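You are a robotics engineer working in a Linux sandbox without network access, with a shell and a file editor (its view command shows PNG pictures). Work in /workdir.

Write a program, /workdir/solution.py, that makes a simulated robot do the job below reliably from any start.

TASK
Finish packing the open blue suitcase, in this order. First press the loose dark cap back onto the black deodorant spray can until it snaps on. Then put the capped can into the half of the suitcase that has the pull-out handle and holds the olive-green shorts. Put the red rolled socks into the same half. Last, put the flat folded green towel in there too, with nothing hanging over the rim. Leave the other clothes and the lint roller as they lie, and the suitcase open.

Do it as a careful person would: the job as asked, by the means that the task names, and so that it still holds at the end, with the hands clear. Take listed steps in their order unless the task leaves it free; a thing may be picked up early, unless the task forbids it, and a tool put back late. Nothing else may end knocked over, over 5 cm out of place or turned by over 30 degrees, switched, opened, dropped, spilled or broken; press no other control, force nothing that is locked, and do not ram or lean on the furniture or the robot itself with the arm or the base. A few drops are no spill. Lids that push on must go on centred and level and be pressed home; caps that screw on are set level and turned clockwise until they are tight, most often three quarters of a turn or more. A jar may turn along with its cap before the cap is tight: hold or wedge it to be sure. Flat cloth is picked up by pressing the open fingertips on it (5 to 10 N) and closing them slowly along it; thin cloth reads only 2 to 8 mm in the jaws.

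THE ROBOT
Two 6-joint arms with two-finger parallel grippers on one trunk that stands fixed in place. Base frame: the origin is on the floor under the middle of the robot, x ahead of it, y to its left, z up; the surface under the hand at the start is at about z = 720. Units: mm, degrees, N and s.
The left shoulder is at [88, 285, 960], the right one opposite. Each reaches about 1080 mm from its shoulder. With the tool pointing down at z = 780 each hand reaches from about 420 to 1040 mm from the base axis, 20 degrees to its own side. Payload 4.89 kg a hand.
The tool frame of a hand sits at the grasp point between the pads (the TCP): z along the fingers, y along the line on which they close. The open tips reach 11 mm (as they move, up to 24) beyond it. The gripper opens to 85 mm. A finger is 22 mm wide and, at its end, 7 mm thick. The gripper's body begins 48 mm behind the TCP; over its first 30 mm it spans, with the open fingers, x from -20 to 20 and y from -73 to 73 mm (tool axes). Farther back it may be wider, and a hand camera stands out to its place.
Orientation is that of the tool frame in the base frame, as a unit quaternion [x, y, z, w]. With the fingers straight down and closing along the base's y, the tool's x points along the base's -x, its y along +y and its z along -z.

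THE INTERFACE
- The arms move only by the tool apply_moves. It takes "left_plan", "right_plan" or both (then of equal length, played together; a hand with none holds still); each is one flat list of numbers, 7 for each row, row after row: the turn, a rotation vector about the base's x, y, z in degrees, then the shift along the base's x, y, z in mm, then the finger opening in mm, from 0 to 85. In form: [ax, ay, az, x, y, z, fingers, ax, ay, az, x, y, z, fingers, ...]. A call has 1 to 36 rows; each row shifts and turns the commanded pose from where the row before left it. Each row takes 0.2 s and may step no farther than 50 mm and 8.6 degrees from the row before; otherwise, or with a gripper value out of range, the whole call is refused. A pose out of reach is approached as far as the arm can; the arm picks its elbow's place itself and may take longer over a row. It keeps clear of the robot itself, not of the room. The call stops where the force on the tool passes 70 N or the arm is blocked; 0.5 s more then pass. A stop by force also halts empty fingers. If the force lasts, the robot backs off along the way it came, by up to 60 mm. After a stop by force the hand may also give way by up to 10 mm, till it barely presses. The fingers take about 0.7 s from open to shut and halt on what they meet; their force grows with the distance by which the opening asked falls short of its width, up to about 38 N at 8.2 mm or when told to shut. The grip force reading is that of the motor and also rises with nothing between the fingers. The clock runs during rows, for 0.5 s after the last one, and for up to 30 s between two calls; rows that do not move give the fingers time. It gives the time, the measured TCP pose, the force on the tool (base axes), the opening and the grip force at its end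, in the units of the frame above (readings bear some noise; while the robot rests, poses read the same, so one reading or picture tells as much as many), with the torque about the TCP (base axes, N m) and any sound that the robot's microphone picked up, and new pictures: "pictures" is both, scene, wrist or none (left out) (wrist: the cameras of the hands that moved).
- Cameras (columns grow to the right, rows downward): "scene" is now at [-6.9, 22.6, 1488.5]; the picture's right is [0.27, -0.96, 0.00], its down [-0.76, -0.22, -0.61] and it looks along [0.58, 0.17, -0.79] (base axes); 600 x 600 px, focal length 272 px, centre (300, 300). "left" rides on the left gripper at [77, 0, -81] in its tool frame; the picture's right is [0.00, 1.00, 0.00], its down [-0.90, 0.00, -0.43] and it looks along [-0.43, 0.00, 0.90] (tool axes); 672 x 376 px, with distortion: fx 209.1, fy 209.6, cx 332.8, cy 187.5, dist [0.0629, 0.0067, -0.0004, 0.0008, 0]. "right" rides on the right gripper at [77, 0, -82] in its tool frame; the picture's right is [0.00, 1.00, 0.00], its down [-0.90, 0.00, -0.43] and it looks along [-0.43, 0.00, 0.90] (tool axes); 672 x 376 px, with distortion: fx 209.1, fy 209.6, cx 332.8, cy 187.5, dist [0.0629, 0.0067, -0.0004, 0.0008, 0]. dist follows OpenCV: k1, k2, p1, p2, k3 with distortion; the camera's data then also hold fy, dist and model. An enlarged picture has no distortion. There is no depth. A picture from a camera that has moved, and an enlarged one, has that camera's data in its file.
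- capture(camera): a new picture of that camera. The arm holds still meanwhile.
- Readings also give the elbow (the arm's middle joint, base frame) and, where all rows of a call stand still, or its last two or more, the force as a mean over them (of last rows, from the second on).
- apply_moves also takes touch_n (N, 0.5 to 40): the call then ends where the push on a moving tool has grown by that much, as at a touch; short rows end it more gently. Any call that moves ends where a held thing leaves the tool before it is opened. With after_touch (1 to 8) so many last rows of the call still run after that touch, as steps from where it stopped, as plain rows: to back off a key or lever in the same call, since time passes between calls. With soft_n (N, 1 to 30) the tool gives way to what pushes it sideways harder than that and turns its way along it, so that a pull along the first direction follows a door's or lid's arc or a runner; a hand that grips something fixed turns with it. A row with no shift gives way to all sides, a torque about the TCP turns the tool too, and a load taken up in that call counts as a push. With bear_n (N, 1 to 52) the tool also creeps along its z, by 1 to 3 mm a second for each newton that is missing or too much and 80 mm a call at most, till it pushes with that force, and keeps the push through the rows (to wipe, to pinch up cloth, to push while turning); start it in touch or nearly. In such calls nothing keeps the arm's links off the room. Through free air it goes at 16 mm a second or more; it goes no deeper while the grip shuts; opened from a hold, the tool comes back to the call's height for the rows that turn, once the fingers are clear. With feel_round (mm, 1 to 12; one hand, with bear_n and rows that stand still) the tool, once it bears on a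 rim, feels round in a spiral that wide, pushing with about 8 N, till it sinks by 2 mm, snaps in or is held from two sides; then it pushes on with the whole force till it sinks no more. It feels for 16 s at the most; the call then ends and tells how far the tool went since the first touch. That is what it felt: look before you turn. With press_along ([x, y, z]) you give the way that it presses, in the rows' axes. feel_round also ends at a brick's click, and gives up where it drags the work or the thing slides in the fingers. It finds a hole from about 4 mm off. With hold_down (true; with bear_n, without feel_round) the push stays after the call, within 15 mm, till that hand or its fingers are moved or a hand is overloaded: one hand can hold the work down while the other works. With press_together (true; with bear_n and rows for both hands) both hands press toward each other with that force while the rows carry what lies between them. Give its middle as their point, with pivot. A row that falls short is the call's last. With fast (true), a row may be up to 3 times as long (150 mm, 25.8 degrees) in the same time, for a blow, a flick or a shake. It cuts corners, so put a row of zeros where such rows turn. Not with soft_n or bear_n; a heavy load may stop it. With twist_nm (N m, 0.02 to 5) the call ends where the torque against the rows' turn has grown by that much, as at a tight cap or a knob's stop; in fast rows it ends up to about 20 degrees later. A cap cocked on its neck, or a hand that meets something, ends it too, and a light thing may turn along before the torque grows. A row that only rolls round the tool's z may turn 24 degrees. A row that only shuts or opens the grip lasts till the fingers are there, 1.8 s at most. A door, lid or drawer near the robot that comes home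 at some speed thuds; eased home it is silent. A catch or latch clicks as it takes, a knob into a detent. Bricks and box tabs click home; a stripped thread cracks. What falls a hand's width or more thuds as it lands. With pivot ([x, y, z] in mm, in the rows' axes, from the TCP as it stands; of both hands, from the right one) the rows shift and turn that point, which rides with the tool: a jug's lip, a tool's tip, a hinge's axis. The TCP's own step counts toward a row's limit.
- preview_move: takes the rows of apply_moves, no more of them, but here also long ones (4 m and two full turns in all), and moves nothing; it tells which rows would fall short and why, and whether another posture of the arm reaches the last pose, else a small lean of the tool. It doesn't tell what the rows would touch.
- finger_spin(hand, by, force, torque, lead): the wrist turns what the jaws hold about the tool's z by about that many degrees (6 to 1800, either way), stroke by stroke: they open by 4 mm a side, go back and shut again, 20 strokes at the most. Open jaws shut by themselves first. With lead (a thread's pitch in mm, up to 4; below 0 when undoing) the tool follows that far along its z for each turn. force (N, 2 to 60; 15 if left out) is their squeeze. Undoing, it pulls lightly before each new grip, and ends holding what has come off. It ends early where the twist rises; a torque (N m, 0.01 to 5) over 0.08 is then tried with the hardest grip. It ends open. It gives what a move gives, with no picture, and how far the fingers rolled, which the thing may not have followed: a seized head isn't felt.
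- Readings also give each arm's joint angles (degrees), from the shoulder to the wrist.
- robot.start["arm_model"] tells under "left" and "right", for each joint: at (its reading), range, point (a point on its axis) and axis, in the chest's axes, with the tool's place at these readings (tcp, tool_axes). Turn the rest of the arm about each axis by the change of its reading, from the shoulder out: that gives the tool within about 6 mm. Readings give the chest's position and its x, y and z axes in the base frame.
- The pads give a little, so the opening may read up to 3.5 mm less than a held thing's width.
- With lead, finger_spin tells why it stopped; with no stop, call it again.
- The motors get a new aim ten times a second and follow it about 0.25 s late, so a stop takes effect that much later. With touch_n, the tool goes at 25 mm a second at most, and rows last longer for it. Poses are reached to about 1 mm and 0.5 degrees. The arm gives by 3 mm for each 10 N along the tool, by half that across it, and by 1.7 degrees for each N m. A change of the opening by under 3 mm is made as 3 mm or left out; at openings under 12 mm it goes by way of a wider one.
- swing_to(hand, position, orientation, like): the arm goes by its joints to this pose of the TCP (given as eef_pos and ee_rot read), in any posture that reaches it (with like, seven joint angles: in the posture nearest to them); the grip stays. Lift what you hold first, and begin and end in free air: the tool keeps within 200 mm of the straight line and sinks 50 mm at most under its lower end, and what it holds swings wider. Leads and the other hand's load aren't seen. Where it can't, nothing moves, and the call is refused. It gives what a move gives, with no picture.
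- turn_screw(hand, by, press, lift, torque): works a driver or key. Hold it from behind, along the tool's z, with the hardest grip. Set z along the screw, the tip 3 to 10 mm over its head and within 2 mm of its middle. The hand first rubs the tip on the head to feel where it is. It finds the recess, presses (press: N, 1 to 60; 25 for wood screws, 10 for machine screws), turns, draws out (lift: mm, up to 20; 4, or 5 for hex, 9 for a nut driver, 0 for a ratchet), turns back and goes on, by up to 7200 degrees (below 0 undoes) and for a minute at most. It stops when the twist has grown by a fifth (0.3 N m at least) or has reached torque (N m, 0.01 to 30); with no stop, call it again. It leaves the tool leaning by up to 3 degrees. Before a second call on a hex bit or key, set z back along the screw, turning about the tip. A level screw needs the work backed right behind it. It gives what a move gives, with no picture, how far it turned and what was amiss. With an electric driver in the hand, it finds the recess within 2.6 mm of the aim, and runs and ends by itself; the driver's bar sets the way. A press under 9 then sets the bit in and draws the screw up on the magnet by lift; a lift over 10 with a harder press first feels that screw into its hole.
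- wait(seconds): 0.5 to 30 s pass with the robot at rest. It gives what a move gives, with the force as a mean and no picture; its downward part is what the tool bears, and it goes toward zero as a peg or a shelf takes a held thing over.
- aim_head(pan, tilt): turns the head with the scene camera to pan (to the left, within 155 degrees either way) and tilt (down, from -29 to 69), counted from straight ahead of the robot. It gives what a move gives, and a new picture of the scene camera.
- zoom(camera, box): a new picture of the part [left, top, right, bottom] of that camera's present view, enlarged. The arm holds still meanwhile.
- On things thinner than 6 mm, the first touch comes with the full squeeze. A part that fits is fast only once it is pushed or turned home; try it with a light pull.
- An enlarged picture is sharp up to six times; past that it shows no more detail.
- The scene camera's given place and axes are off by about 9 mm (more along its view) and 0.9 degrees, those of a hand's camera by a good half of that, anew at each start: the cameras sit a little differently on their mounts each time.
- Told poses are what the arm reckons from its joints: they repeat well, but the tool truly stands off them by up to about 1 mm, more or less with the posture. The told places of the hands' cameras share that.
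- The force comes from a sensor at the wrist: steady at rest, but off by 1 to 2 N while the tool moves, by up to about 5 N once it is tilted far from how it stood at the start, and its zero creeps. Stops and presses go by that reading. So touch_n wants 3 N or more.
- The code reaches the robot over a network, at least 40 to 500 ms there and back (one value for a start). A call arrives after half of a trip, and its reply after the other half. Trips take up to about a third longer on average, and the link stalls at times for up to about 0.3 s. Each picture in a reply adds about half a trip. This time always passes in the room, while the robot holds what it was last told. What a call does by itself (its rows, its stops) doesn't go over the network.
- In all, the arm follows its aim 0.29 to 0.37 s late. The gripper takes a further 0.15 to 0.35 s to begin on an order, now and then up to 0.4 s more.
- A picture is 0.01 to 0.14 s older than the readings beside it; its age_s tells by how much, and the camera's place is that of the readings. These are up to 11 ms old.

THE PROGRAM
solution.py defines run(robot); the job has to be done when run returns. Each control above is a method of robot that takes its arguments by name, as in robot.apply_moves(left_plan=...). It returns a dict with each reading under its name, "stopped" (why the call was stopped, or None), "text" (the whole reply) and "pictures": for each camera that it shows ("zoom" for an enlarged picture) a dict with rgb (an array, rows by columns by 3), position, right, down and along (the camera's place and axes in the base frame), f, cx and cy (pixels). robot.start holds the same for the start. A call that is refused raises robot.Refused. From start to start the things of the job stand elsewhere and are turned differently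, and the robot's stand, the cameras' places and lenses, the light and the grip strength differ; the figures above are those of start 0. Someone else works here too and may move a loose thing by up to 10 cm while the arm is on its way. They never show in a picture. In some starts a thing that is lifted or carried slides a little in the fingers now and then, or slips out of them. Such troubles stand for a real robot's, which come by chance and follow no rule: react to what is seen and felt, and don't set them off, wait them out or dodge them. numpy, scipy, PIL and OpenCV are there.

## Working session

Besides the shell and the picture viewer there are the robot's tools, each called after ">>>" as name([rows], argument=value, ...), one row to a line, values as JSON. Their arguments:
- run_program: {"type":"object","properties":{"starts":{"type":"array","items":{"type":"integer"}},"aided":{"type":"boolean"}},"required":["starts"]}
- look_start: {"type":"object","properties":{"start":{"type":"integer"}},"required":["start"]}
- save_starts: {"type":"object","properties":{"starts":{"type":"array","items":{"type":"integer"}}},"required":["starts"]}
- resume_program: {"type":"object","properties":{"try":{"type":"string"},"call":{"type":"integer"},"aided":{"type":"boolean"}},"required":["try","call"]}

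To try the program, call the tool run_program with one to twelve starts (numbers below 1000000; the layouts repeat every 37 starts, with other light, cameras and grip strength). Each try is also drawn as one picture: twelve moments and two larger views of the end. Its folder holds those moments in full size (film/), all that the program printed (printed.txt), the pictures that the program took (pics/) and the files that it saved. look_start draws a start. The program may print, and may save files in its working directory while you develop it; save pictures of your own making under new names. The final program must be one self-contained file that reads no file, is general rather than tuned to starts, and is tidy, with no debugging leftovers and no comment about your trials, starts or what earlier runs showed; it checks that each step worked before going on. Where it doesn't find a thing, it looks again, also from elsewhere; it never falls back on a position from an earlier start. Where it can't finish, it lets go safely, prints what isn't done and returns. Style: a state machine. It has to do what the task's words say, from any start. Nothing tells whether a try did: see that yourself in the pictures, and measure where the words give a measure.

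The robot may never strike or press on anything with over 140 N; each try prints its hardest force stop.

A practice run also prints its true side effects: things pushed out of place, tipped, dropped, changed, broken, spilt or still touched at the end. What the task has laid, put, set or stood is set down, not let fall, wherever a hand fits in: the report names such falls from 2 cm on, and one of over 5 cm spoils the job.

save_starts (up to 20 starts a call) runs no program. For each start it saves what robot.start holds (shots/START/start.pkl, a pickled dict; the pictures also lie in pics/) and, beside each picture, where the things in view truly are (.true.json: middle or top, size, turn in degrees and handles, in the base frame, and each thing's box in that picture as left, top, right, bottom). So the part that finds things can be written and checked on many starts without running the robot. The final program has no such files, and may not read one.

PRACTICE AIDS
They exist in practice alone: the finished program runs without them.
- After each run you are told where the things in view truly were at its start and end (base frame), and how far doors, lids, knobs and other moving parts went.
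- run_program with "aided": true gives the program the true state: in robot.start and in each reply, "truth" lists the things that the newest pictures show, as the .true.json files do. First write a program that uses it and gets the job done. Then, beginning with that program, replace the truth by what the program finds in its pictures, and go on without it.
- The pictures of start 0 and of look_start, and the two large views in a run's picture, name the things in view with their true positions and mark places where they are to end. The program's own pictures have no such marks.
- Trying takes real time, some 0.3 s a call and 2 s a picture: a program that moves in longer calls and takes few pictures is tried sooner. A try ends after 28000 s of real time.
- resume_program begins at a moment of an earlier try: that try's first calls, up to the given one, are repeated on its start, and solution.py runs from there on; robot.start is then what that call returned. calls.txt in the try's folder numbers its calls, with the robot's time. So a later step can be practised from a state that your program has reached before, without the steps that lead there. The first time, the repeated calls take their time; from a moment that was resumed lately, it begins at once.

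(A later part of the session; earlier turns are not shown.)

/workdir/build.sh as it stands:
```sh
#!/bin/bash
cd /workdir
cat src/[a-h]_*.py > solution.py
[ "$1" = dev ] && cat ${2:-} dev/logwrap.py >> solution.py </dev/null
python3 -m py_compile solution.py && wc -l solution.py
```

View /workdir/tmp/m.png

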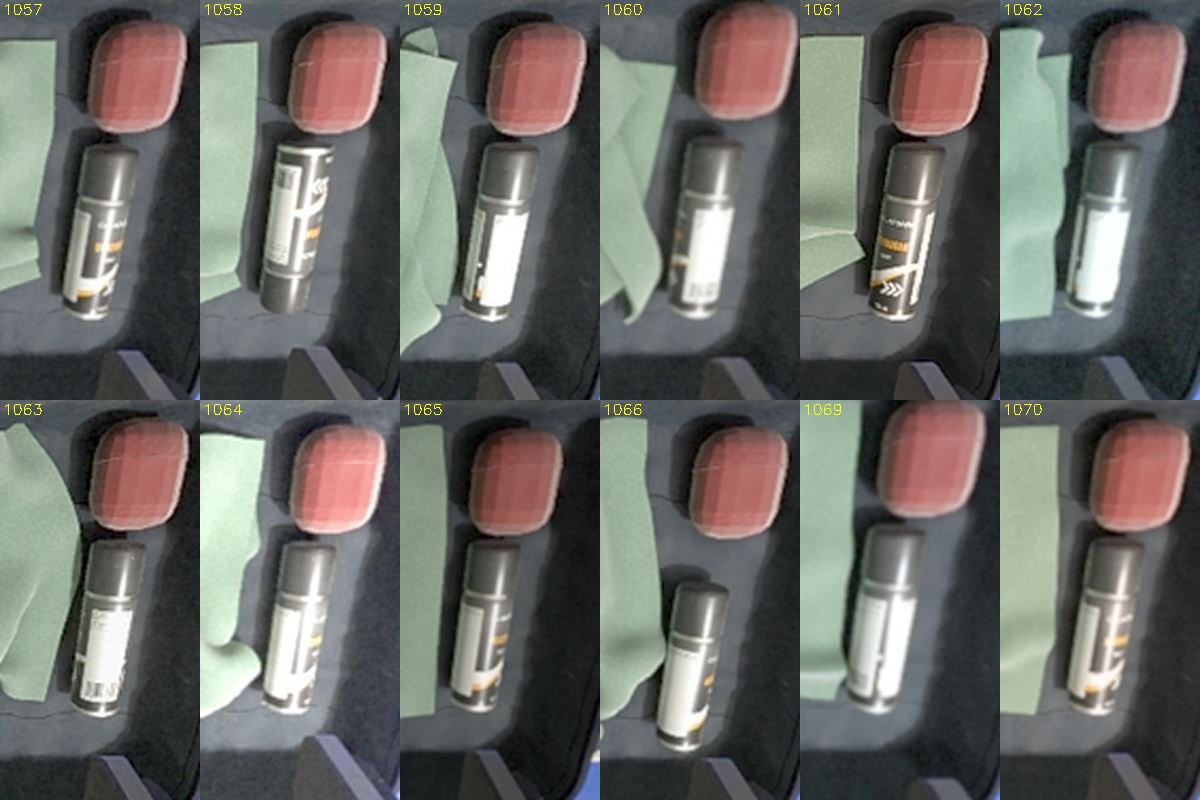

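>>> run_program(starts=[1071,1072,1073,1074,1075,1076,1077,1078,1079,1080,1081,1082])

```text
start 1071: the program ran to its end; ended at 245 s after 108 calls; force stops 0; side effects: none; picture: runs/046_start1071/film.png
truly, at the start (base frame, mm): deodorant can middle [372.0, 78.0, 797.0], turned -57.0 degrees; suitcase middle [611.0, -184.0, 780.0], turned -90.0 degrees; clean rolled socks middle [800.0, 70.0, 748.0]; folded towel middle [452.0, 600.0, 725.0], its own corners [[557.0, 751.0, 723.0], [549.0, 749.0, 729.0], [550.0, 451.0, 728.0], [553.0, 453.0, 723.0]], 53% lying open; olive shorts middle [431.0, -156.0, 770.0], its own corners (two of the hem, then the upper outer ends) [[358.0, -39.0, 792.0], [358.0, -257.0, 756.0], [516.0, -234.0, 747.0], [473.0, -24.0, 747.0]], the middle of its top edge [474.0, -155.0, 747.0], 27% lying open; lint roller middle [555.0, 158.0, 745.0], turned -86.0 degrees; baggage label middle [628.0, 17.0, 816.0], its own corners [[597.0, 16.0, 794.0], [668.0, 19.0, 798.0], [637.0, 17.0, 829.0], [614.0, 17.0, 835.0]], 24% lying open; suitcase pull handle middle [507.0, -198.0, 734.0], slid to 0.0 (shut 0.0, open 400.0); grey lint roller roll middle [632.0, 163.0, 748.0], turned to -0.7 degrees (shut 0.0, open 360.0); dirt-bike t-shirt middle [639.0, 277.0, 726.0], its own corners (two of the hem, then the upper outer ends) [[329.0, 222.0, 731.0], [328.0, 219.0, 727.0], [828.0, 245.0, 725.0], [808.0, 371.0, 732.0]], the middle of its top edge [908.0, 323.0, 722.0], 51% lying open; lid middle [450.0, 60.0, 741.0], turned -90.0 degrees
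truly, at the end (base frame, mm): deodorant can middle [787.0, -211.0, 770.0], turned 180.0 degrees; suitcase middle [611.0, -184.0, 780.0], turned -90.0 degrees; clean rolled socks middle [773.0, -70.0, 774.0]; folded towel middle [635.0, -177.0, 756.0], its own corners [[726.0, -57.0, 749.0], [725.0, -29.0, 749.0], [747.0, -265.0, 749.0], [737.0, -280.0, 749.0]], 47% lying open; lock-side suitcase hook middle [455.0, -810.0, 815.0], turned to 90.0 degrees (shut 0.0, open 90.0); suitcase lid middle [612.0, -603.0, 750.0], turned to 180.0 degrees (shut 0.0, open 180.0)
truly, parts that move: suitcase pull handle slides from 0 (shut) to 400 (open) mm: 0 at the start, 0 to 0 on the way, 0 at the end; grey lint roller roll turns from 0 (shut) to 360 (open) degrees: -0.7 at the start, -0.7 to -0.7 on the way, -0.7 at the end; suitcase lid turns from 0 (shut) to 180 (open) degrees: 180 at the start, 180 to 180 on the way, 180 at the end; pull handle release button slides from 0 (shut) to 4 (open) mm: -0 at the start, -0 to -0 on the way, -0 at the end; first lock dial turns from 0 (shut) to 324 (open) degrees: 144 at the start, 144 to 144 on the way, 144 at the end; second lock dial turns from 0 (shut) to 324 (open) degrees: 72 at the start, 72 to 72 on the way, 72 at the end; third lock dial turns from 0 (shut) to 324 (open) degrees: 252 at the start, 252 to 252 on the way, 252 at the end; lid inner wheel turns from 0 (shut) to 360 (open) degrees: 0 at the start, 0 to 0 on the way, 0 at the end

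start 1072: the program ran to its end; ended at 224 s after 107 calls; force stops 0; side effects: none; picture: runs/046_start1072/film.png
truly, at the start (base frame, mm): deodorant can middle [244.0, 122.0, 797.0], turned -85.0 degrees; suitcase middle [511.0, -134.0, 780.0], turned -90.0 degrees; clean rolled socks middle [700.0, 120.0, 748.0]; folded towel middle [352.0, 650.0, 725.0], its own corners [[457.0, 801.0, 723.0], [449.0, 799.0, 729.0], [450.0, 501.0, 728.0], [453.0, 503.0, 723.0]], 53% lying open; baggage label middle [528.0, 67.0, 816.0], its own corners [[497.0, 66.0, 794.0], [568.0, 69.0, 798.0], [537.0, 67.0, 829.0], [514.0, 67.0, 835.0]], 24% lying open; suitcase pull handle middle [407.0, -148.0, 734.0], slid to 0.0 (shut 0.0, open 400.0); back left castor middle [802.0, 11.0, 754.0], turned to 2.2 degrees (shut 0.0, open 360.0); dirt-bike t-shirt middle [539.0, 327.0, 726.0], its own corners (two of the hem, then the upper outer ends) [[229.0, 272.0, 731.0], [228.0, 269.0, 727.0], [728.0, 295.0, 725.0], [708.0, 422.0, 732.0]], the middle of its top edge [808.0, 373.0, 722.0], 51% lying open; back left wheel middle [822.0, 1.0, 754.0], turned to -0.0 degrees (shut 0.0, open 360.0); back right wheel middle [822.0, -295.0, 754.0], turned to 0.0 degrees (shut 0.0, open 360.0); olive shorts middle [331.0, -106.0, 770.0], its own corners (two of the hem, then the upper outer ends) [[258.0, 11.0, 792.0], [258.0, -207.0, 756.0], [416.0, -184.0, 747.0], [373.0, 26.0, 747.0]], the middle of its top edge [374.0, -105.0, 747.0], 27% lying open; flower-print t-shirt middle [716.0, 660.0, 739.0], its own corners (two of the hem, then the upper outer ends) [[741.0, 697.0, 727.0], [588.0, 736.0, 761.0], [625.0, 617.0, 742.0], [873.0, 687.0, 732.0]], the middle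 of its top edge [860.0, 597.0, 722.0], 22% lying open; grey lint roller roll middle [532.0, 213.0, 748.0], turned to -0.7 degrees (shut 0.0, open 360.0)
truly, at the end (base frame, mm): deodorant can middle [686.0, -161.0, 770.0], turned -180.0 degrees; suitcase middle [511.0, -134.0, 780.0], turned -90.0 degrees; clean rolled socks middle [691.0, -20.0, 774.0]; folded towel middle [522.0, -136.0, 759.0], its own corners [[630.0, -64.0, 749.0], [631.0, 4.0, 749.0], [638.0, -245.0, 749.0], [551.0, -304.0, 749.0]], 46% lying open; lock-side suitcase hook middle [355.0, -760.0, 815.0], turned to 90.0 degrees (shut 0.0, open 90.0); suitcase lid middle [512.0, -553.0, 750.0], turned to 180.0 degrees (shut 0.0, open 180.0); wheel-side suitcase hook middle [710.0, -760.0, 815.0], turned to 90.0 degrees (shut 0.0, open 90.0)
truly, parts that move: suitcase pull handle slides from 0 (shut) to 400 (open) mm: 0 at the start, 0 to 0 on the way, 0 at the end; back left castor turns from 0 (shut) to 360 (open) degrees: 2.2 at the start, 2.2 to 2.3 on the way, 2.3 at the end; back left wheel turns from 0 (shut) to 360 (open) degrees: -0 at the start, -0 to -0 on the way, -0 at the end; back right wheel turns from 0 (shut) to 360 (open) degrees: 0 at the start, 0 to 0 on the way, 0 at the end; grey lint roller roll turns from 0 (shut) to 360 (open) degrees: -0.7 at the start, -0.7 to -0.7 on the way, -0.7 at the end; suitcase lid turns from 0 (shut) to 180 (open) degrees: 180 at the start, 180 to 180 on the way, 180 at the end; pull handle release button slides from 0 (shut) to 4 (open) mm: -0 at the start, -0 to -0 on the way, -0 at the end; first lock dial turns from 0 (shut) to 324 (open) degrees: 144 at the start, 144 to 144 on the way, 144 at the end

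start 1073: the program ran to its end; ended at 268 s after 124 calls; force stops 0; side effects: none; picture: runs/046_start1073/film.png
truly, at the start (base frame, mm): deodorant can middle [242.0, 136.0, 797.0], turned -142.0 degrees; suitcase middle [512.0, -134.0, 780.0], turned -90.0 degrees; clean rolled socks middle [700.0, 120.0, 748.0]; folded towel middle [352.0, 650.0, 725.0], its own corners [[457.0, 802.0, 723.0], [449.0, 799.0, 729.0], [450.0, 501.0, 728.0], [453.0, 503.0, 723.0]], 53% lying open; baggage label middle [528.0, 68.0, 816.0], its own corners [[497.0, 67.0, 794.0], [568.0, 69.0, 798.0], [537.0, 68.0, 829.0], [514.0, 67.0, 835.0]], 24% lying open; grey lint roller roll middle [532.0, 213.0, 748.0], turned to -0.7 degrees (shut 0.0, open 360.0); suitcase pull handle middle [407.0, -148.0, 734.0], slid to 0.0 (shut 0.0, open 400.0); dirt-bike t-shirt middle [539.0, 327.0, 726.0], its own corners (two of the hem, then the upper outer ends) [[229.0, 272.0, 731.0], [228.0, 269.0, 727.0], [728.0, 295.0, 725.0], [708.0, 422.0, 732.0]], the middle of its top edge [808.0, 374.0, 722.0], 51% lying open; olive shorts middle [331.0, -106.0, 770.0], its own corners (two of the hem, then the upper outer ends) [[258.0, 11.0, 792.0], [258.0, -207.0, 756.0], [416.0, -184.0, 747.0], [373.0, 26.0, 747.0]], the middle of its top edge [374.0, -105.0, 747.0], 27% lying open; lint roller middle [455.0, 208.0, 745.0], turned -86.0 degrees; back left castor middle [802.0, 11.0, 754.0], turned to 2.2 degrees (shut 0.0, open 360.0)
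truly, at the end (base frame, mm): deodorant can middle [687.0, -150.0, 770.0], turned 0.0 degrees; suitcase middle [512.0, -134.0, 780.0], turned -90.0 degrees; clean rolled socks middle [692.0, -16.0, 774.0]; folded towel middle [537.0, -129.0, 757.0], its own corners [[626.0, -39.0, 749.0], [637.0, 7.0, 749.0], [609.0, -273.0, 749.0], [644.0, -201.0, 749.0]], 43% lying open; lock-side suitcase hook middle [355.0, -760.0, 815.0], turned to 90.0 degrees (shut 0.0, open 90.0); suitcase lid middle [512.0, -553.0, 750.0], turned to 180.0 degrees (shut 0.0, open 180.0); wheel-side suitcase hook middle [710.0, -760.0, 815.0], turned to 90.0 degrees (shut 0.0, open 90.0)
truly, parts that move: grey lint roller roll turns from 0 (shut) to 360 (open) degrees: -0.7 at the start, -0.7 to -0.7 on the way, -0.7 at the end; suitcase pull handle slides from 0 (shut) to 400 (open) mm: 0 at the start, 0 to 0 on the way, 0 at the end; back left castor turns from 0 (shut) to 360 (open) degrees: 2.2 at the start, 2.2 to 2.4 on the way, 2.4 at the end; suitcase lid turns from 0 (shut) to 180 (open) degrees: 180 at the start, 180 to 180 on the way, 180 at the end; pull handle release button slides from 0 (shut) to 4 (open) mm: -0 at the start, -0 to -0 on the way, -0 at the end; first lock dial turns from 0 (shut) to 324 (open) degrees: 144 at the start, 144 to 144 on the way, 144 at the end; second lock dial turns from 0 (shut) to 324 (open) degrees: 72 at the start, 72 to 72 on the way, 72 at the end; third lock dial turns from 0 (shut) to 324 (open) degrees: 252 at the start, 252 to 252 on the way, 252 at the end
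PACK_CAN: the can slipped out of the fingers

start 1074: the program ran to its end; ended at 281 s after 124 calls; force stops 0; side effects: deodorant was dropped, not set down; deodorant can was let fall 6 cm into its place; picture: runs/046_start1074/film.png
truly, at the start (base frame, mm): deodorant can middle [332.0, 85.0, 797.0], turned -23.0 degrees; suitcase middle [562.0, -184.0, 780.0], turned -90.0 degrees; clean rolled socks middle [750.0, 70.0, 748.0]; folded towel middle [402.0, 600.0, 725.0], its own corners [[507.0, 752.0, 723.0], [499.0, 749.0, 729.0], [500.0, 451.0, 728.0], [503.0, 453.0, 723.0]], 53% lying open; grey lint roller roll middle [582.0, 163.0, 748.0], turned to -0.7 degrees (shut 0.0, open 360.0); dirt-bike t-shirt middle [589.0, 277.0, 726.0], its own corners (two of the hem, then the upper outer ends) [[279.0, 222.0, 731.0], [278.0, 219.0, 727.0], [778.0, 245.0, 725.0], [758.0, 372.0, 732.0]], the middle of its top edge [858.0, 324.0, 722.0], 51% lying open; baggage label middle [578.0, 18.0, 816.0], its own corners [[547.0, 17.0, 794.0], [618.0, 19.0, 798.0], [587.0, 18.0, 829.0], [564.0, 17.0, 835.0]], 24% lying open; lint roller middle [505.0, 158.0, 745.0], turned -86.0 degrees; olive shorts middle [381.0, -156.0, 770.0], its own corners (two of the hem, then the upper outer ends) [[308.0, -39.0, 792.0], [308.0, -257.0, 756.0], [466.0, -234.0, 747.0], [423.0, -24.0, 747.0]], the middle of its top edge [424.0, -155.0, 747.0], 27% lying open; suitcase pull handle middle [457.0, -198.0, 734.0], slid to 0.0 (shut 0.0, open 400.0)
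truly, at the end (base frame, mm): deodorant can middle [730.0, -201.0, 770.0], turned -1.0 degrees; suitcase middle [562.0, -184.0, 780.0], turned -90.0 degrees; clean rolled socks middle [738.0, -70.0, 774.0]; folded towel middle [585.0, -177.0, 755.0], its own corners [[684.0, -60.0, 749.0], [689.0, -37.0, 749.0], [689.0, -291.0, 753.0], [677.0, -308.0, 749.0]], 50% lying open; lock-side suitcase hook middle [405.0, -810.0, 815.0], turned to 90.0 degrees (shut 0.0, open 90.0); suitcase lid middle [562.0, -603.0, 750.0], turned to 180.0 degrees (shut 0.0, open 180.0)
truly, parts that move: grey lint roller roll turns from 0 (shut) to 360 (open) degrees: -0.7 at the start, -0.7 to -0.7 on the way, -0.7 at the end; suitcase pull handle slides from 0 (shut) to 400 (open) mm: 0 at the start, 0 to 0 on the way, 0 at the end; suitcase lid turns from 0 (shut) to 180 (open) degrees: 180 at the start, 180 to 180 on the way, 180 at the end; pull handle release button slides from 0 (shut) to 4 (open) mm: -0 at the start, -0 to -0 on the way, -0 at the end; first lock dial turns from 0 (shut) to 324 (open) degrees: 144 at the start, 144 to 144 on the way, 144 at the end; second lock dial turns from 0 (shut) to 324 (open) degrees: 72 at the start, 72 to 72 on the way, 72 at the end; third lock dial turns from 0 (shut) to 324 (open) degrees: 252 at the start, 252 to 252 on the way, 252 at the end; back left castor turns from 0 (shut) to 360 (open) degrees: 2.3 at the start, 2.3 to 2.4 on the way, 2.4 at the end
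PACK_CAN: the can slipped out of the fingers

start 1075: the program ran to its end; ended at 276 s after 107 calls; force stops 0; side effects: none; picture: runs/046_start1075/film.png
truly, at the start (base frame, mm): deodorant can middle [329.0, 92.0, 797.0], turned 165.0 degrees; suitcase middle [611.0, -184.0, 780.0], turned -90.0 degrees; clean rolled socks middle [800.0, 70.0, 748.0]; folded towel middle [452.0, 600.0, 725.0], its own corners [[557.0, 751.0, 723.0], [549.0, 749.0, 729.0], [550.0, 451.0, 728.0], [553.0, 453.0, 723.0]], 53% lying open; olive shorts middle [431.0, -156.0, 770.0], its own corners (two of the hem, then the upper outer ends) [[358.0, -39.0, 792.0], [358.0, -257.0, 756.0], [516.0, -234.0, 747.0], [473.0, -24.0, 747.0]], the middle of its top edge [474.0, -155.0, 747.0], 27% lying open; suitcase pull handle middle [507.0, -198.0, 734.0], slid to 0.0 (shut 0.0, open 400.0); baggage label middle [628.0, 17.0, 816.0], its own corners [[597.0, 16.0, 794.0], [668.0, 19.0, 798.0], [637.0, 17.0, 829.0], [614.0, 17.0, 835.0]], 24% lying open; pull handle release button middle [325.0, -198.0, 734.0], slid to -0.0 (shut 0.0, open 4.0); lint roller middle [555.0, 158.0, 745.0], turned -86.0 degrees; grey lint roller roll middle [632.0, 163.0, 748.0], turned to -0.7 degrees (shut 0.0, open 360.0); lid middle [450.0, 60.0, 741.0], turned -90.0 degrees; dirt-bike t-shirt middle [639.0, 277.0, 726.0], its own corners (two of the hem, then the upper outer ends) [[329.0, 222.0, 731.0], [328.0, 219.0, 727.0], [828.0, 245.0, 725.0], [808.0, 371.0, 732.0]], the middle of its top edge [908.0, 323.0, 722.0], 51% lying open
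truly, at the end (base frame, mm): deodorant can middle [765.0, -210.0, 770.0], turned 0.0 degrees; suitcase middle [611.0, -184.0, 780.0], turned -90.0 degrees; clean rolled socks middle [777.0, -66.0, 774.0]; folded towel middle [629.0, -174.0, 758.0], its own corners [[738.0, -54.0, 749.0], [737.0, -44.0, 754.0], [722.0, -268.0, 749.0], [662.0, -239.0, 749.0]], 44% lying open; lock-side suitcase hook middle [455.0, -810.0, 815.0], turned to 90.0 degrees (shut 0.0, open 90.0); suitcase lid middle [612.0, -603.0, 750.0], turned to 180.0 degrees (shut 0.0, open 180.0)
truly, parts that move: suitcase pull handle slides from 0 (shut) to 400 (open) mm: 0 at the start, 0 to 0 on the way, 0 at the end; pull handle release button slides from 0 (shut) to 4 (open) mm: -0 at the start, -0 to -0 on the way, -0 at the end; grey lint roller roll turns from 0 (shut) to 360 (open) degrees: -0.7 at the start, -0.7 to -0.7 on the way, -0.7 at the end; suitcase lid turns from 0 (shut) to 180 (open) degrees: 180 at the start, 180 to 180 on the way, 180 at the end; first lock dial turns from 0 (shut) to 324 (open) degrees: 144 at the start, 144 to 144 on the way, 144 at the end; second lock dial turns from 0 (shut) to 324 (open) degrees: 72 at the start, 72 to 72 on the way, 72 at the end; third lock dial turns from 0 (shut) to 324 (open) degrees: 252 at the start, 252 to 252 on the way, 252 at the end; back left wheel turns from 0 (shut) to 360 (open) degrees: -0 at the start, -0 to -0 on the way, -0 at the end

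start 1076: the program ran to its end; ended at 238 s after 107 calls; force stops 0; side effects: none; picture: runs/046_start1076/film.png
truly, at the start (base frame, mm): deodorant can middle [296.0, 78.0, 797.0], turned 7.0 degrees; suitcase middle [561.0, -184.0, 780.0], turned -90.0 degrees; clean rolled socks middle [750.0, 70.0, 748.0]; folded towel middle [402.0, 600.0, 725.0], its own corners [[507.0, 751.0, 723.0], [499.0, 749.0, 729.0], [500.0, 451.0, 728.0], [503.0, 453.0, 723.0]], 53% lying open; dirt-bike t-shirt middle [589.0, 277.0, 726.0], its own corners (two of the hem, then the upper outer ends) [[279.0, 222.0, 731.0], [278.0, 219.0, 727.0], [778.0, 245.0, 725.0], [758.0, 372.0, 732.0]], the middle of its top edge [858.0, 323.0, 722.0], 51% lying open; grey lint roller roll middle [582.0, 163.0, 748.0], turned to -0.7 degrees (shut 0.0, open 360.0); lint roller middle [505.0, 158.0, 745.0], turned -86.0 degrees; baggage label middle [578.0, 17.0, 816.0], its own corners [[547.0, 16.0, 794.0], [618.0, 19.0, 798.0], [587.0, 17.0, 829.0], [564.0, 17.0, 835.0]], 24% lying open; suitcase pull handle middle [457.0, -198.0, 734.0], slid to 0.0 (shut 0.0, open 400.0); olive shorts middle [381.0, -156.0, 770.0], its own corners (two of the hem, then the upper outer ends) [[308.0, -39.0, 792.0], [308.0, -257.0, 756.0], [466.0, -234.0, 747.0], [423.0, -24.0, 747.0]], the middle of its top edge [424.0, -155.0, 747.0], 27% lying open
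truly, at the end (base frame, mm): deodorant can middle [740.0, -213.0, 770.0], turned -180.0 degrees; suitcase middle [561.0, -184.0, 780.0], turned -90.0 degrees; clean rolled socks middle [744.0, -71.0, 774.0]; folded towel middle [592.0, -223.0, 762.0], its own corners [[636.0, -248.0, 749.0], [625.0, -119.0, 749.0], [673.0, -286.0, 749.0], [518.0, -290.0, 751.0]], 40% lying open; lock-side suitcase hook middle [405.0, -810.0, 815.0], turned to 90.0 degrees (shut 0.0, open 90.0); suitcase lid middle [562.0, -603.0, 750.0], turned to 180.0 degrees (shut 0.0, open 180.0)
truly, parts that move: grey lint roller roll turns from 0 (shut) to 360 (open) degrees: -0.7 at the start, -0.7 to -0.7 on the way, -0.7 at the end; suitcase pull handle slides from 0 (shut) to 400 (open) mm: 0 at the start, 0 to 0 on the way, 0 at the end; suitcase lid turns from 0 (shut) to 180 (open) degrees: 180 at the start, 180 to 180 on the way, 180 at the end; pull handle release button slides from 0 (shut) to 4 (open) mm: -0 at the start, -0 to -0 on the way, -0 at the end; first lock dial turns from 0 (shut) to 324 (open) degrees: 144 at the start, 144 to 144 on the way, 144 at the end; second lock dial turns from 0 (shut) to 324 (open) degrees: 72 at the start, 72 to 72 on the way, 72 at the end; third lock dial turns from 0 (shut) to 324 (open) degrees: 252 at the start, 252 to 252 on the way, 252 at the end; back left castor turns from 0 (shut) to 360 (open) degrees: 2.2 at the start, 2.2 to 2.4 on the way, 2.4 at the end

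start 1077: the program ran to its end; ended at 261 s after 107 calls; force stops 0; side effects: none; picture: runs/046_start1077/film.png
truly, at the start (base frame, mm): deodorant can middle [327.0, 133.0, 797.0], turned -107.0 degrees; suitcase middle [611.0, -134.0, 780.0], turned -90.0 degrees; clean rolled socks middle [800.0, 120.0, 748.0]; folded towel middle [452.0, 650.0, 725.0], its own corners [[557.0, 801.0, 723.0], [549.0, 799.0, 729.0], [550.0, 501.0, 728.0], [553.0, 503.0, 723.0]], 53% lying open; baggage label middle [628.0, 67.0, 816.0], its own corners [[597.0, 66.0, 794.0], [668.0, 69.0, 798.0], [637.0, 67.0, 829.0], [614.0, 67.0, 835.0]], 24% lying open; olive shorts middle [431.0, -106.0, 770.0], its own corners (two of the hem, then the upper outer ends) [[358.0, 11.0, 792.0], [358.0, -207.0, 756.0], [516.0, -184.0, 747.0], [473.0, 26.0, 747.0]], the middle of its top edge [474.0, -105.0, 747.0], 27% lying open; dirt-bike t-shirt middle [639.0, 327.0, 726.0], its own corners (two of the hem, then the upper outer ends) [[329.0, 272.0, 731.0], [328.0, 269.0, 727.0], [828.0, 295.0, 725.0], [808.0, 421.0, 732.0]], the middle of its top edge [908.0, 373.0, 722.0], 51% lying open; grey lint roller roll middle [632.0, 213.0, 748.0], turned to -0.7 degrees (shut 0.0, open 360.0); suitcase pull handle middle [507.0, -148.0, 734.0], slid to 0.0 (shut 0.0, open 400.0); lint roller middle [555.0, 208.0, 745.0], turned -86.0 degrees; lid middle [450.0, 110.0, 741.0], turned -90.0 degrees; pull handle release button middle [325.0, -148.0, 734.0], slid to -0.0 (shut 0.0, open 4.0)
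truly, at the end (base frame, mm): deodorant can middle [785.0, -160.0, 770.0], turned -180.0 degrees; suitcase middle [611.0, -134.0, 780.0], turned -90.0 degrees; clean rolled socks middle [788.0, -16.0, 774.0]; folded towel middle [643.0, -126.0, 759.0], its own corners [[741.0, -29.0, 750.0], [730.0, 28.0, 749.0], [735.0, -251.0, 751.0], [682.0, -220.0, 749.0]], 43% lying open; lock-side suitcase hook middle [455.0, -760.0, 815.0], turned to 90.0 degrees (shut 0.0, open 90.0); suitcase lid middle [612.0, -553.0, 750.0], turned to 180.0 degrees (shut 0.0, open 180.0)
truly, parts that move: grey lint roller roll turns from 0 (shut) to 360 (open) degrees: -0.7 at the start, -0.7 to -0.7 on the way, -0.7 at the end; suitcase pull handle slides from 0 (shut) to 400 (open) mm: 0 at the start, 0 to 0 on the way, 0 at the end; pull handle release button slides from 0 (shut) to 4 (open) mm: -0 at the start, -0 to -0 on the way, -0 at the end; suitcase lid turns from 0 (shut) to 180 (open) degrees: 180 at the start, 180 to 180 on the way, 180 at the end; first lock dial turns from 0 (shut) to 324 (open) degrees: 144 at the start, 144 to 144 on the way, 144 at the end; second lock dial turns from 0 (shut) to 324 (open) degrees: 72 at the start, 72 to 72 on the way, 72 at the end; third lock dial turns from 0 (shut) to 324 (open) degrees: 252 at the start, 252 to 252 on the way, 252 at the end; back left castor turns from 0 (shut) to 360 (open) degrees: 2.2 at the start, 2.2 to 2.4 on the way, 2.4 at the end

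start 1078: the program ran to its end; ended at 238 s after 109 calls; force stops 0; side effects: none; picture: runs/046_start1078/film.png
truly, at the start (base frame, mm): deodorant can middle [252.0, 88.0, 797.0], turned -154.0 degrees; suitcase middle [512.0, -184.0, 780.0], turned -90.0 degrees; clean rolled socks middle [700.0, 70.0, 748.0]; folded towel middle [352.0, 600.0, 725.0], its own corners [[457.0, 752.0, 723.0], [449.0, 749.0, 729.0], [450.0, 451.0, 728.0], [453.0, 453.0, 723.0]], 53% lying open; grey lint roller roll middle [532.0, 163.0, 748.0], turned to -0.7 degrees (shut 0.0, open 360.0); dirt-bike t-shirt middle [539.0, 277.0, 726.0], its own corners (two of the hem, then the upper outer ends) [[229.0, 222.0, 731.0], [228.0, 219.0, 727.0], [728.0, 245.0, 725.0], [708.0, 372.0, 732.0]], the middle of its top edge [808.0, 324.0, 722.0], 51% lying open; baggage label middle [528.0, 18.0, 816.0], its own corners [[497.0, 17.0, 794.0], [568.0, 19.0, 798.0], [537.0, 18.0, 829.0], [514.0, 17.0, 835.0]], 24% lying open; lint roller middle [455.0, 158.0, 745.0], turned -86.0 degrees; olive shorts middle [331.0, -156.0, 770.0], its own corners (two of the hem, then the upper outer ends) [[258.0, -39.0, 792.0], [258.0, -257.0, 756.0], [416.0, -234.0, 747.0], [373.0, -24.0, 747.0]], the middle of its top edge [374.0, -155.0, 747.0], 27% lying open; suitcase pull handle middle [407.0, -198.0, 734.0], slid to 0.0 (shut 0.0, open 400.0)
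truly, at the end (base frame, mm): deodorant can middle [690.0, -211.0, 770.0], turned 0.0 degrees; suitcase middle [512.0, -184.0, 780.0], turned -90.0 degrees; clean rolled socks middle [693.0, -69.0, 774.0]; folded towel middle [535.0, -185.0, 761.0], its own corners [[631.0, -115.0, 749.0], [614.0, -31.0, 749.0], [657.0, -269.0, 749.0], [471.0, -240.0, 749.0]], 39% lying open; lock-side suitcase hook middle [355.0, -810.0, 815.0], turned to 90.0 degrees (shut 0.0, open 90.0); suitcase lid middle [512.0, -603.0, 750.0], turned to 180.0 degrees (shut 0.0, open 180.0); trousers middle [718.0, 710.0, 769.0], its own corners (two of the hem, then the upper outer ends) [[580.0, 572.0, 786.0], [757.0, 538.0, 801.0], [799.0, 747.0, 740.0], [599.0, 842.0, 735.0]], the middle of its top edge [750.0, 784.0, 769.0], 21% lying open
truly, parts that move: grey lint roller roll turns from 0 (shut) to 360 (open) degrees: -0.7 at the start, -0.7 to -0.7 on the way, -0.7 at the end; suitcase pull handle slides from 0 (shut) to 400 (open) mm: 0 at the start, 0 to 0 on the way, 0 at the end; suitcase lid turns from 0 (shut) to 180 (open) degrees: 180 at the start, 180 to 180 on the way, 180 at the end; pull handle release button slides from 0 (shut) to 4 (open) mm: -0 at the start, -0 to -0 on the way, -0 at the end; first lock dial turns from 0 (shut) to 324 (open) degrees: 144 at the start, 144 to 144 on the way, 144 at the end; second lock dial turns from 0 (shut) to 324 (open) degrees: 72 at the start, 72 to 72 on the way, 72 at the end; third lock dial turns from 0 (shut) to 324 (open) degrees: 252 at the start, 252 to 252 on the way, 252 at the end; back left castor turns from 0 (shut) to 360 (open) degrees: 2.2 at the start, 2.2 to 2.4 on the way, 2.4 at the end

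start 1079: the program ran to its end; ended at 259 s after 108 calls; force stops 0; side effects: none; picture: runs/046_start1079/film.png
truly, at the start (base frame, mm): deodorant can middle [343.0, 183.0, 797.0], turned -74.0 degrees; suitcase middle [611.0, -84.0, 780.0], turned -90.0 degrees; clean rolled socks middle [800.0, 170.0, 748.0]; folded towel middle [452.0, 700.0, 725.0], its own corners [[557.0, 851.0, 723.0], [549.0, 849.0, 729.0], [550.0, 551.0, 728.0], [553.0, 553.0, 723.0]], 53% lying open; baggage label middle [628.0, 117.0, 816.0], its own corners [[597.0, 116.0, 794.0], [668.0, 119.0, 798.0], [637.0, 117.0, 829.0], [614.0, 117.0, 835.0]], 24% lying open; olive shorts middle [431.0, -56.0, 770.0], its own corners (two of the hem, then the upper outer ends) [[358.0, 61.0, 792.0], [358.0, -157.0, 756.0], [516.0, -134.0, 747.0], [473.0, 76.0, 747.0]], the middle of its top edge [474.0, -55.0, 747.0], 27% lying open; suitcase pull handle middle [507.0, -98.0, 734.0], slid to 0.0 (shut 0.0, open 400.0); lint roller middle [556.0, 258.0, 745.0], turned -86.0 degrees; lid middle [450.0, 160.0, 741.0], turned -90.0 degrees; pull handle release button middle [325.0, -98.0, 734.0], slid to -0.0 (shut 0.0, open 4.0); grey lint roller roll middle [632.0, 263.0, 748.0], turned to -0.7 degrees (shut 0.0, open 360.0); dirt-bike t-shirt middle [639.0, 377.0, 726.0], its own corners (two of the hem, then the upper outer ends) [[329.0, 322.0, 731.0], [328.0, 319.0, 727.0], [828.0, 345.0, 725.0], [808.0, 471.0, 732.0]], the middle of its top edge [908.0, 423.0, 722.0], 51% lying open
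truly, at the end (base frame, mm): deodorant can middle [785.0, -111.0, 770.0], turned 180.0 degrees; suitcase middle [611.0, -84.0, 780.0], turned -90.0 degrees; clean rolled socks middle [790.0, 28.0, 774.0]; folded towel middle [635.0, -78.0, 755.0], its own corners [[732.0, 39.0, 749.0], [738.0, 67.0, 749.0], [736.0, -198.0, 755.0], [740.0, -188.0, 749.0]], 49% lying open; lock-side suitcase hook middle [455.0, -710.0, 815.0], turned to 90.0 degrees (shut 0.0, open 90.0); suitcase lid middle [612.0, -503.0, 750.0], turned to 180.0 degrees (shut 0.0, open 180.0)
truly, parts that move: suitcase pull handle slides from 0 (shut) to 400 (open) mm: 0 at the start, 0 to 0 on the way, 0 at the end; pull handle release button slides from 0 (shut) to 4 (open) mm: -0 at the start, -0 to -0 on the way, -0 at the end; grey lint roller roll turns from 0 (shut) to 360 (open) degrees: -0.7 at the start, -0.7 to -0.7 on the way, -0.7 at the end; suitcase lid turns from 0 (shut) to 180 (open) degrees: 180 at the start, 180 to 180 on the way, 180 at the end; first lock dial turns from 0 (shut) to 324 (open) degrees: 144 at the start, 144 to 144 on the way, 144 at the end; second lock dial turns from 0 (shut) to 324 (open) degrees: 72 at the start, 72 to 72 on the way, 72 at the end; third lock dial turns from 0 (shut) to 324 (open) degrees: 252 at the start, 252 to 252 on the way, 252 at the end; back right wheel turns from 0 (shut) to 360 (open) degrees: 0 at the start, 0 to 0 on the way, 0 at the end

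start 1080: the program ran to its end; ended at 342 s after 137 calls; force stops 0; side effects: none; picture: runs/046_start1080/film.png
truly, at the start (base frame, mm): deodorant can middle [332.0, 180.0, 797.0], turned 7.0 degrees; suitcase middle [562.0, -84.0, 780.0], turned -90.0 degrees; clean rolled socks middle [750.0, 170.0, 748.0]; folded towel middle [402.0, 700.0, 725.0], its own corners [[507.0, 852.0, 723.0], [499.0, 849.0, 729.0], [500.0, 551.0, 728.0], [503.0, 553.0, 723.0]], 53% lying open; dirt-bike t-shirt middle [589.0, 377.0, 726.0], its own corners (two of the hem, then the upper outer ends) [[279.0, 322.0, 731.0], [278.0, 319.0, 727.0], [778.0, 345.0, 725.0], [758.0, 472.0, 732.0]], the middle of its top edge [858.0, 424.0, 722.0], 51% lying open; grey lint roller roll middle [582.0, 263.0, 748.0], turned to -0.7 degrees (shut 0.0, open 360.0); baggage label middle [578.0, 118.0, 816.0], its own corners [[547.0, 117.0, 794.0], [618.0, 119.0, 798.0], [587.0, 118.0, 829.0], [564.0, 117.0, 835.0]], 24% lying open; lint roller middle [505.0, 258.0, 745.0], turned -86.0 degrees; olive shorts middle [381.0, -56.0, 770.0], its own corners (two of the hem, then the upper outer ends) [[308.0, 61.0, 792.0], [308.0, -157.0, 756.0], [466.0, -134.0, 747.0], [423.0, 76.0, 747.0]], the middle of its top edge [424.0, -55.0, 747.0], 27% lying open; suitcase pull handle middle [457.0, -98.0, 734.0], slid to 0.0 (shut 0.0, open 400.0); third lock dial middle [407.0, 102.0, 782.0], turned to 252.0 degrees (shut 0.0, open 324.0)
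truly, at the end (base frame, mm): deodorant can middle [745.0, -116.0, 770.0], turned 179.0 degrees; suitcase middle [562.0, -84.0, 780.0], turned -90.0 degrees; clean rolled socks middle [740.0, 26.0, 774.0]; folded towel middle [588.0, -81.0, 755.0], its own corners [[681.0, 33.0, 749.0], [684.0, 63.0, 749.0], [687.0, -202.0, 752.0], [702.0, -178.0, 749.0]], 47% lying open; lock-side suitcase hook middle [405.0, -710.0, 815.0], turned to 90.0 degrees (shut 0.0, open 90.0); suitcase lid middle [562.0, -503.0, 750.0], turned to 180.0 degrees (shut 0.0, open 180.0); wheel-side suitcase hook middle [760.0, -710.0, 815.0], turned to 90.0 degrees (shut 0.0, open 90.0)
truly, parts that move: grey lint roller roll turns from 0 (shut) to 360 (open) degrees: -0.7 at the start, -0.7 to -0.7 on the way, -0.7 at the end; suitcase pull handle slides from 0 (shut) to 400 (open) mm: 0 at the start, 0 to 0 on the way, 0 at the end; third lock dial turns from 0 (shut) to 324 (open) degrees: 252 at the start, 252 to 252 on the way, 252 at the end; suitcase lid turns from 0 (shut) to 180 (open) degrees: 180 at the start, 180 to 180 on the way, 180 at the end; pull handle release button slides from 0 (shut) to 4 (open) mm: -0 at the start, -0 to -0 on the way, -0 at the end; first lock dial turns from 0 (shut) to 324 (open) degrees: 144 at the start, 144 to 144 on the way, 144 at the end; second lock dial turns from 0 (shut) to 324 (open) degrees: 72 at the start, 72 to 72 on the way, 72 at the end; back left castor turns from 0 (shut) to 360 (open) degrees: 2.3 at the start, 2.3 to 2.5 on the way, 2.5 at the end
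PACK_CAN: the can slipped out of the fingers
PACK_CAN: the can slipped out of the fingers

start 1081: the program ran to its end; ended at 231 s after 109 calls; force stops 0; side effects: none; picture: runs/046_start1081/film.png
truly, at the start (base frame, mm): deodorant can middle [329.0, 174.0, 797.0], turned 58.0 degrees; suitcase middle [562.0, -84.0, 780.0], turned -90.0 degrees; clean rolled socks middle [750.0, 170.0, 748.0]; folded towel middle [402.0, 700.0, 725.0], its own corners [[507.0, 852.0, 723.0], [499.0, 849.0, 729.0], [500.0, 551.0, 728.0], [503.0, 553.0, 723.0]], 53% lying open; lint roller middle [505.0, 258.0, 745.0], turned -86.0 degrees; dirt-bike t-shirt middle [589.0, 377.0, 726.0], its own corners (two of the hem, then the upper outer ends) [[279.0, 322.0, 731.0], [278.0, 319.0, 727.0], [778.0, 345.0, 725.0], [758.0, 472.0, 732.0]], the middle of its top edge [858.0, 424.0, 722.0], 51% lying open; grey lint roller roll middle [582.0, 263.0, 748.0], turned to -0.7 degrees (shut 0.0, open 360.0); baggage label middle [578.0, 118.0, 816.0], its own corners [[547.0, 117.0, 794.0], [618.0, 119.0, 798.0], [587.0, 118.0, 829.0], [564.0, 117.0, 835.0]], 24% lying open; olive shorts middle [381.0, -56.0, 770.0], its own corners (two of the hem, then the upper outer ends) [[308.0, 61.0, 792.0], [308.0, -157.0, 756.0], [466.0, -134.0, 747.0], [423.0, 76.0, 747.0]], the middle of its top edge [424.0, -55.0, 747.0], 27% lying open; suitcase pull handle middle [457.0, -98.0, 734.0], slid to 0.0 (shut 0.0, open 400.0); third lock dial middle [407.0, 102.0, 782.0], turned to 252.0 degrees (shut 0.0, open 324.0)
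truly, at the end (base frame, mm): deodorant can middle [730.0, -115.0, 770.0], turned -180.0 degrees; suitcase middle [562.0, -84.0, 780.0], turned -90.0 degrees; clean rolled socks middle [736.0, 32.0, 774.0]; folded towel middle [586.0, -79.0, 761.0], its own corners [[644.0, -49.0, 749.0], [670.0, 67.0, 749.0], [675.0, -142.0, 749.0], [529.0, -159.0, 749.0]], 38% lying open; lock-side suitcase hook middle [405.0, -710.0, 815.0], turned to 90.0 degrees (shut 0.0, open 90.0); suitcase lid middle [562.0, -503.0, 750.0], turned to 180.0 degrees (shut 0.0, open 180.0); wheel-side suitcase hook middle [760.0, -710.0, 815.0], turned to 90.0 degrees (shut 0.0, open 90.0)
truly, parts that move: grey lint roller roll turns from 0 (shut) to 360 (open) degrees: -0.7 at the start, -0.7 to -0.7 on the way, -0.7 at the end; suitcase pull handle slides from 0 (shut) to 400 (open) mm: 0 at the start, 0 to 0 on the way, 0 at the end; third lock dial turns from 0 (shut) to 324 (open) degrees: 252 at the start, 252 to 252 on the way, 252 at the end; suitcase lid turns from 0 (shut) to 180 (open) degrees: 180 at the start, 180 to 180 on the way, 180 at the end; first lock dial turns from 0 (shut) to 324 (open) degrees: 144 at the start, 144 to 144 on the way, 144 at the end; second lock dial turns from 0 (shut) to 324 (open) degrees: 72 at the start, 72 to 72 on the way, 72 at the end; pull handle release button slides from 0 (shut) to 4 (open) mm: -0 at the start, -0 to -0 on the way, -0 at the end; back right wheel turns from 0 (shut) to 360 (open) degrees: 0 at the start, 0 to 0 on the way, 0 at the end

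start 1082: the program ran to its end; ended at 262 s after 107 calls; force stops 0; side effects: none; picture: runs/046_start1082/film.png
truly, at the start (base frame, mm): deodorant can middle [227.0, 74.0, 797.0], turned 113.0 degrees; suitcase middle [511.0, -184.0, 780.0], turned -90.0 degrees; clean rolled socks middle [700.0, 70.0, 748.0]; folded towel middle [352.0, 600.0, 725.0], its own corners [[457.0, 751.0, 723.0], [449.0, 749.0, 729.0], [450.0, 451.0, 728.0], [453.0, 453.0, 723.0]], 53% lying open; baggage label middle [528.0, 17.0, 816.0], its own corners [[497.0, 16.0, 794.0], [568.0, 19.0, 798.0], [537.0, 17.0, 829.0], [514.0, 17.0, 835.0]], 24% lying open; grey lint roller roll middle [532.0, 163.0, 748.0], turned to -0.7 degrees (shut 0.0, open 360.0); lint roller middle [455.0, 158.0, 745.0], turned -86.0 degrees; dirt-bike t-shirt middle [539.0, 277.0, 726.0], its own corners (two of the hem, then the upper outer ends) [[229.0, 222.0, 731.0], [228.0, 219.0, 727.0], [728.0, 245.0, 725.0], [708.0, 372.0, 732.0]], the middle of its top edge [808.0, 323.0, 722.0], 51% lying open; suitcase pull handle middle [407.0, -198.0, 734.0], slid to 0.0 (shut 0.0, open 400.0)
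truly, at the end (base frame, mm): deodorant can middle [683.0, -211.0, 770.0], turned 0.0 degrees; suitcase middle [511.0, -184.0, 780.0], turned -90.0 degrees; clean rolled socks middle [690.0, -66.0, 774.0]; folded towel middle [540.0, -183.0, 758.0], its own corners [[637.0, -64.0, 749.0], [632.0, -34.0, 749.0], [647.0, -287.0, 749.0], [625.0, -278.0, 749.0]], 44% lying open; lock-side suitcase hook middle [355.0, -810.0, 815.0], turned to 90.0 degrees (shut 0.0, open 90.0); suitcase lid middle [512.0, -603.0, 750.0], turned to 180.0 degrees (shut 0.0, open 180.0); trousers middle [718.0, 710.0, 769.0], its own corners (two of the hem, then the upper outer ends) [[580.0, 572.0, 786.0], [757.0, 538.0, 801.0], [800.0, 746.0, 740.0], [599.0, 842.0, 735.0]], the middle of its top edge [750.0, 784.0, 769.0], 21% lying open; long end of the drawcord middle [601.0, 831.0, 738.0]
truly, parts that move: grey lint roller roll turns from 0 (shut) to 360 (open) degrees: -0.7 at the start, -0.7 to -0.7 on the way, -0.7 at the end; suitcase pull handle slides from 0 (shut) to 400 (open) mm: 0 at the start, 0 to 0 on the way, 0 at the end; suitcase lid turns from 0 (shut) to 180 (open) degrees: 180 at the start, 180 to 180 on the way, 180 at the end; first lock dial turns from 0 (shut) to 324 (open) degrees: 144 at the start, 144 to 144 on the way, 144 at the end; second lock dial turns from 0 (shut) to 324 (open) degrees: 72 at the start, 72 to 72 on the way, 72 at the end; third lock dial turns from 0 (shut) to 324 (open) degrees: 252 at the start, 252 to 252 on the way, 252 at the end; pull handle release button slides from 0 (shut) to 4 (open) mm: -0 at the start, -0 to -0 on the way, -0 at the end; back left wheel turns from 0 (shut) to 360 (open) degrees: -0 at the start, -0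 to -0 on the way, -0 at the end
```

```bash
cd /workdir; cmp solution.py tmp/solution_045.py; ls runs/046_start1074 runs/046_start1074/film runs/046_start1074/pics | tr '\n' ' '; echo; sed -n 48,90p runs/046_start1074/calls.txt | tr '\n' ';'; cat runs/046_start1074/printed.txt
```

```text
runs/046_start1074: calls.txt film film.png pics printed.txt solution.py  runs/046_start1074/film: 00_0s.png 01_19s.png 02_39s.png 03_60s.png 04_78s.png 05_98s.png 06_112s.png 07_142s.png 08_168s.png 09_202s.png 10_237s.png 11_281s.png  runs/046_start1074/pics: 000_left.json 000_left.png 000_right.json 000_right.png 000_scene.json 000_scene.png 004_zoom.json 004_zoom.png 005_zoom.json 005_zoom.png 008_zoom.json 008_zoom.png 010_zoom.json 010_zoom.png 013_zoom.json 013_zoom.png 015_zoom.json 015_zoom.png 017_zoom.json 017_zoom.png 020_zoom.json 020_zoom.png 022_zoom.json 022_zoom.png 025_zoom.json 025_zoom.png 027_zoom.json 027_zoom.png 029_zoom.json 029_zoom.png 032_zoom.json 032_zoom.png 034_zoom.json 034_zoom.png 042_zoom.json 042_zoom.png 051_zoom.json 051_zoom.png 061_zoom.json 061_zoom.png 065_zoom.json 065_zoom.png 067_zoom.json 067_zoom.png 079_zoom.json 079_zoom.png 081_zoom.json 081_zoom.png 085_zoom.json 085_zoom.png 088_zoom.json 088_zoom.png 105_zoom.json 105_zoom.png 107_zoom.json 107_zoom.png 110_zoom.json 110_zoom.png 112_zoom.json 112_zoom.png 114_zoom.json 114_zoom.png 129_zoom.json 129_zoom.png 131_zoom.json 131_zoom.png 133_zoom.json 133_zoom.png 136_zoom.json 136_zoom.png 139_zoom.json 139_zoom.png 154_zoom.json 154_zoom.png 
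48 83.0 s apply_moves;49 83.1 s zoom;50 88.7 s apply_moves;51 88.8 s zoom;52 93.0 s apply_moves;53 93.1 s zoom;54 97.6 s apply_moves;55 99.3 s apply_moves;56 101.5 s apply_moves;57 103.9 s apply_moves;58 106.7 s apply_moves;59 108.1 s apply_moves;60 109.1 s apply_moves;61 111.9 s apply_moves;62 112.0 s zoom;63 117.4 s apply_moves;64 117.5 s zoom;65 123.4 s apply_moves;66 128.6 s apply_moves;67 128.7 s zoom;68 132.8 s apply_moves;69 132.9 s zoom;70 137.8 s apply_moves;71 139.4 s apply_moves;72 141.6 s apply_moves;73 143.5 s apply_moves;74 146.1 s apply_moves;75 147.3 s apply_moves;76 149.8 s apply_moves;77 155.0 s apply_moves;78 156.4 s apply_moves;79 158.7 s apply_moves;80 162.6 s apply_moves;81 167.9 s apply_moves;82 168.0 s zoom;83 175.0 s apply_moves;84 175.1 s zoom;85 179.3 s apply_moves;86 179.3 s zoom;87 181.0 s apply_moves;88 181.0 s zoom;89 185.5 s apply_moves;90 185.6 s zoom;PACK_CAN: the can slipped out of the fingers
```

View /workdir/runs/046_start1074/film.png

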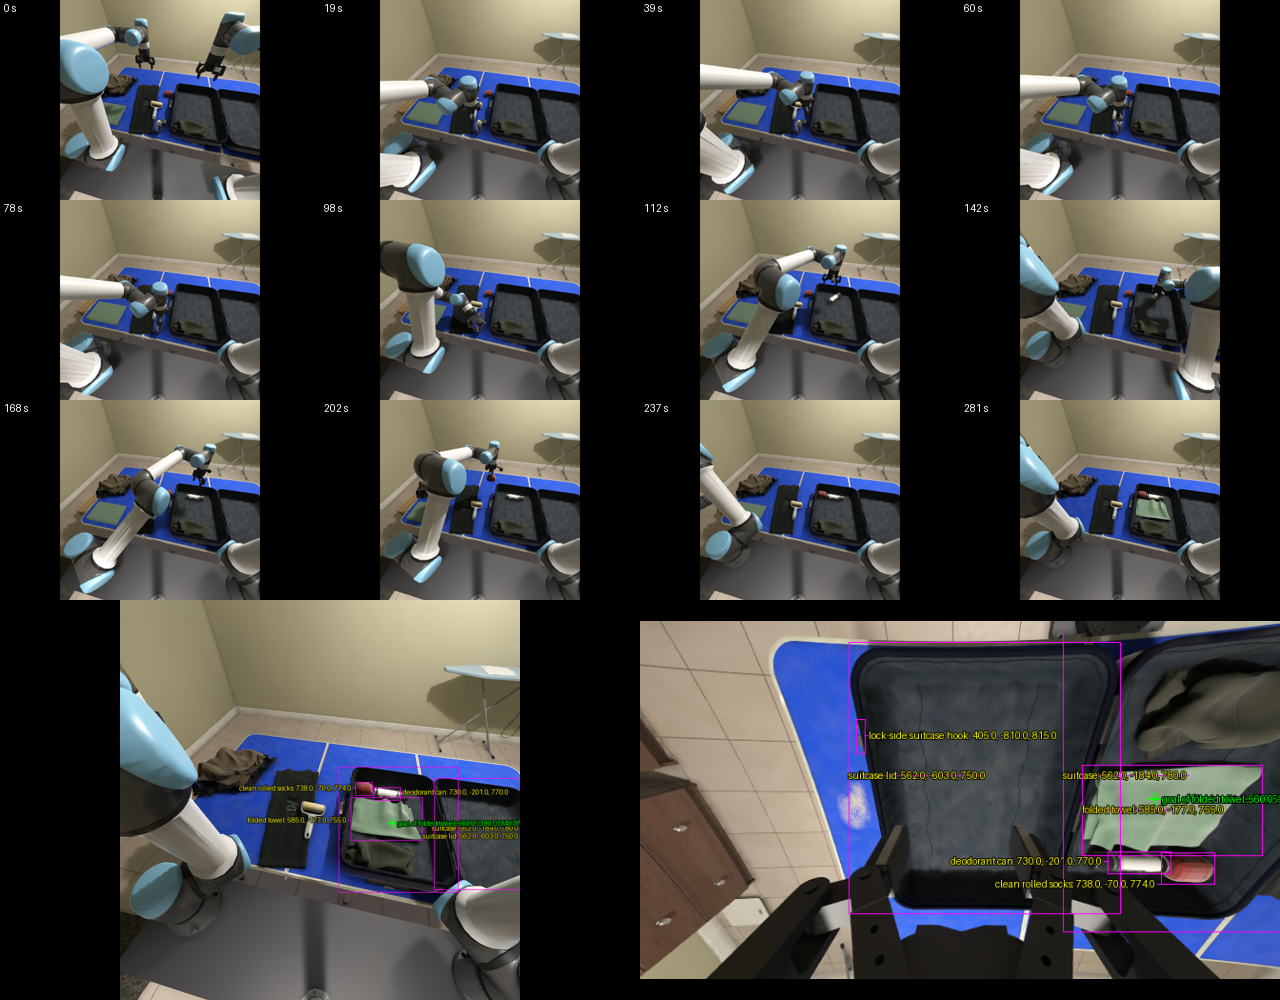

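```bash
cd /workdir && ./build.sh dev
```

```text
1569 solution.py
```

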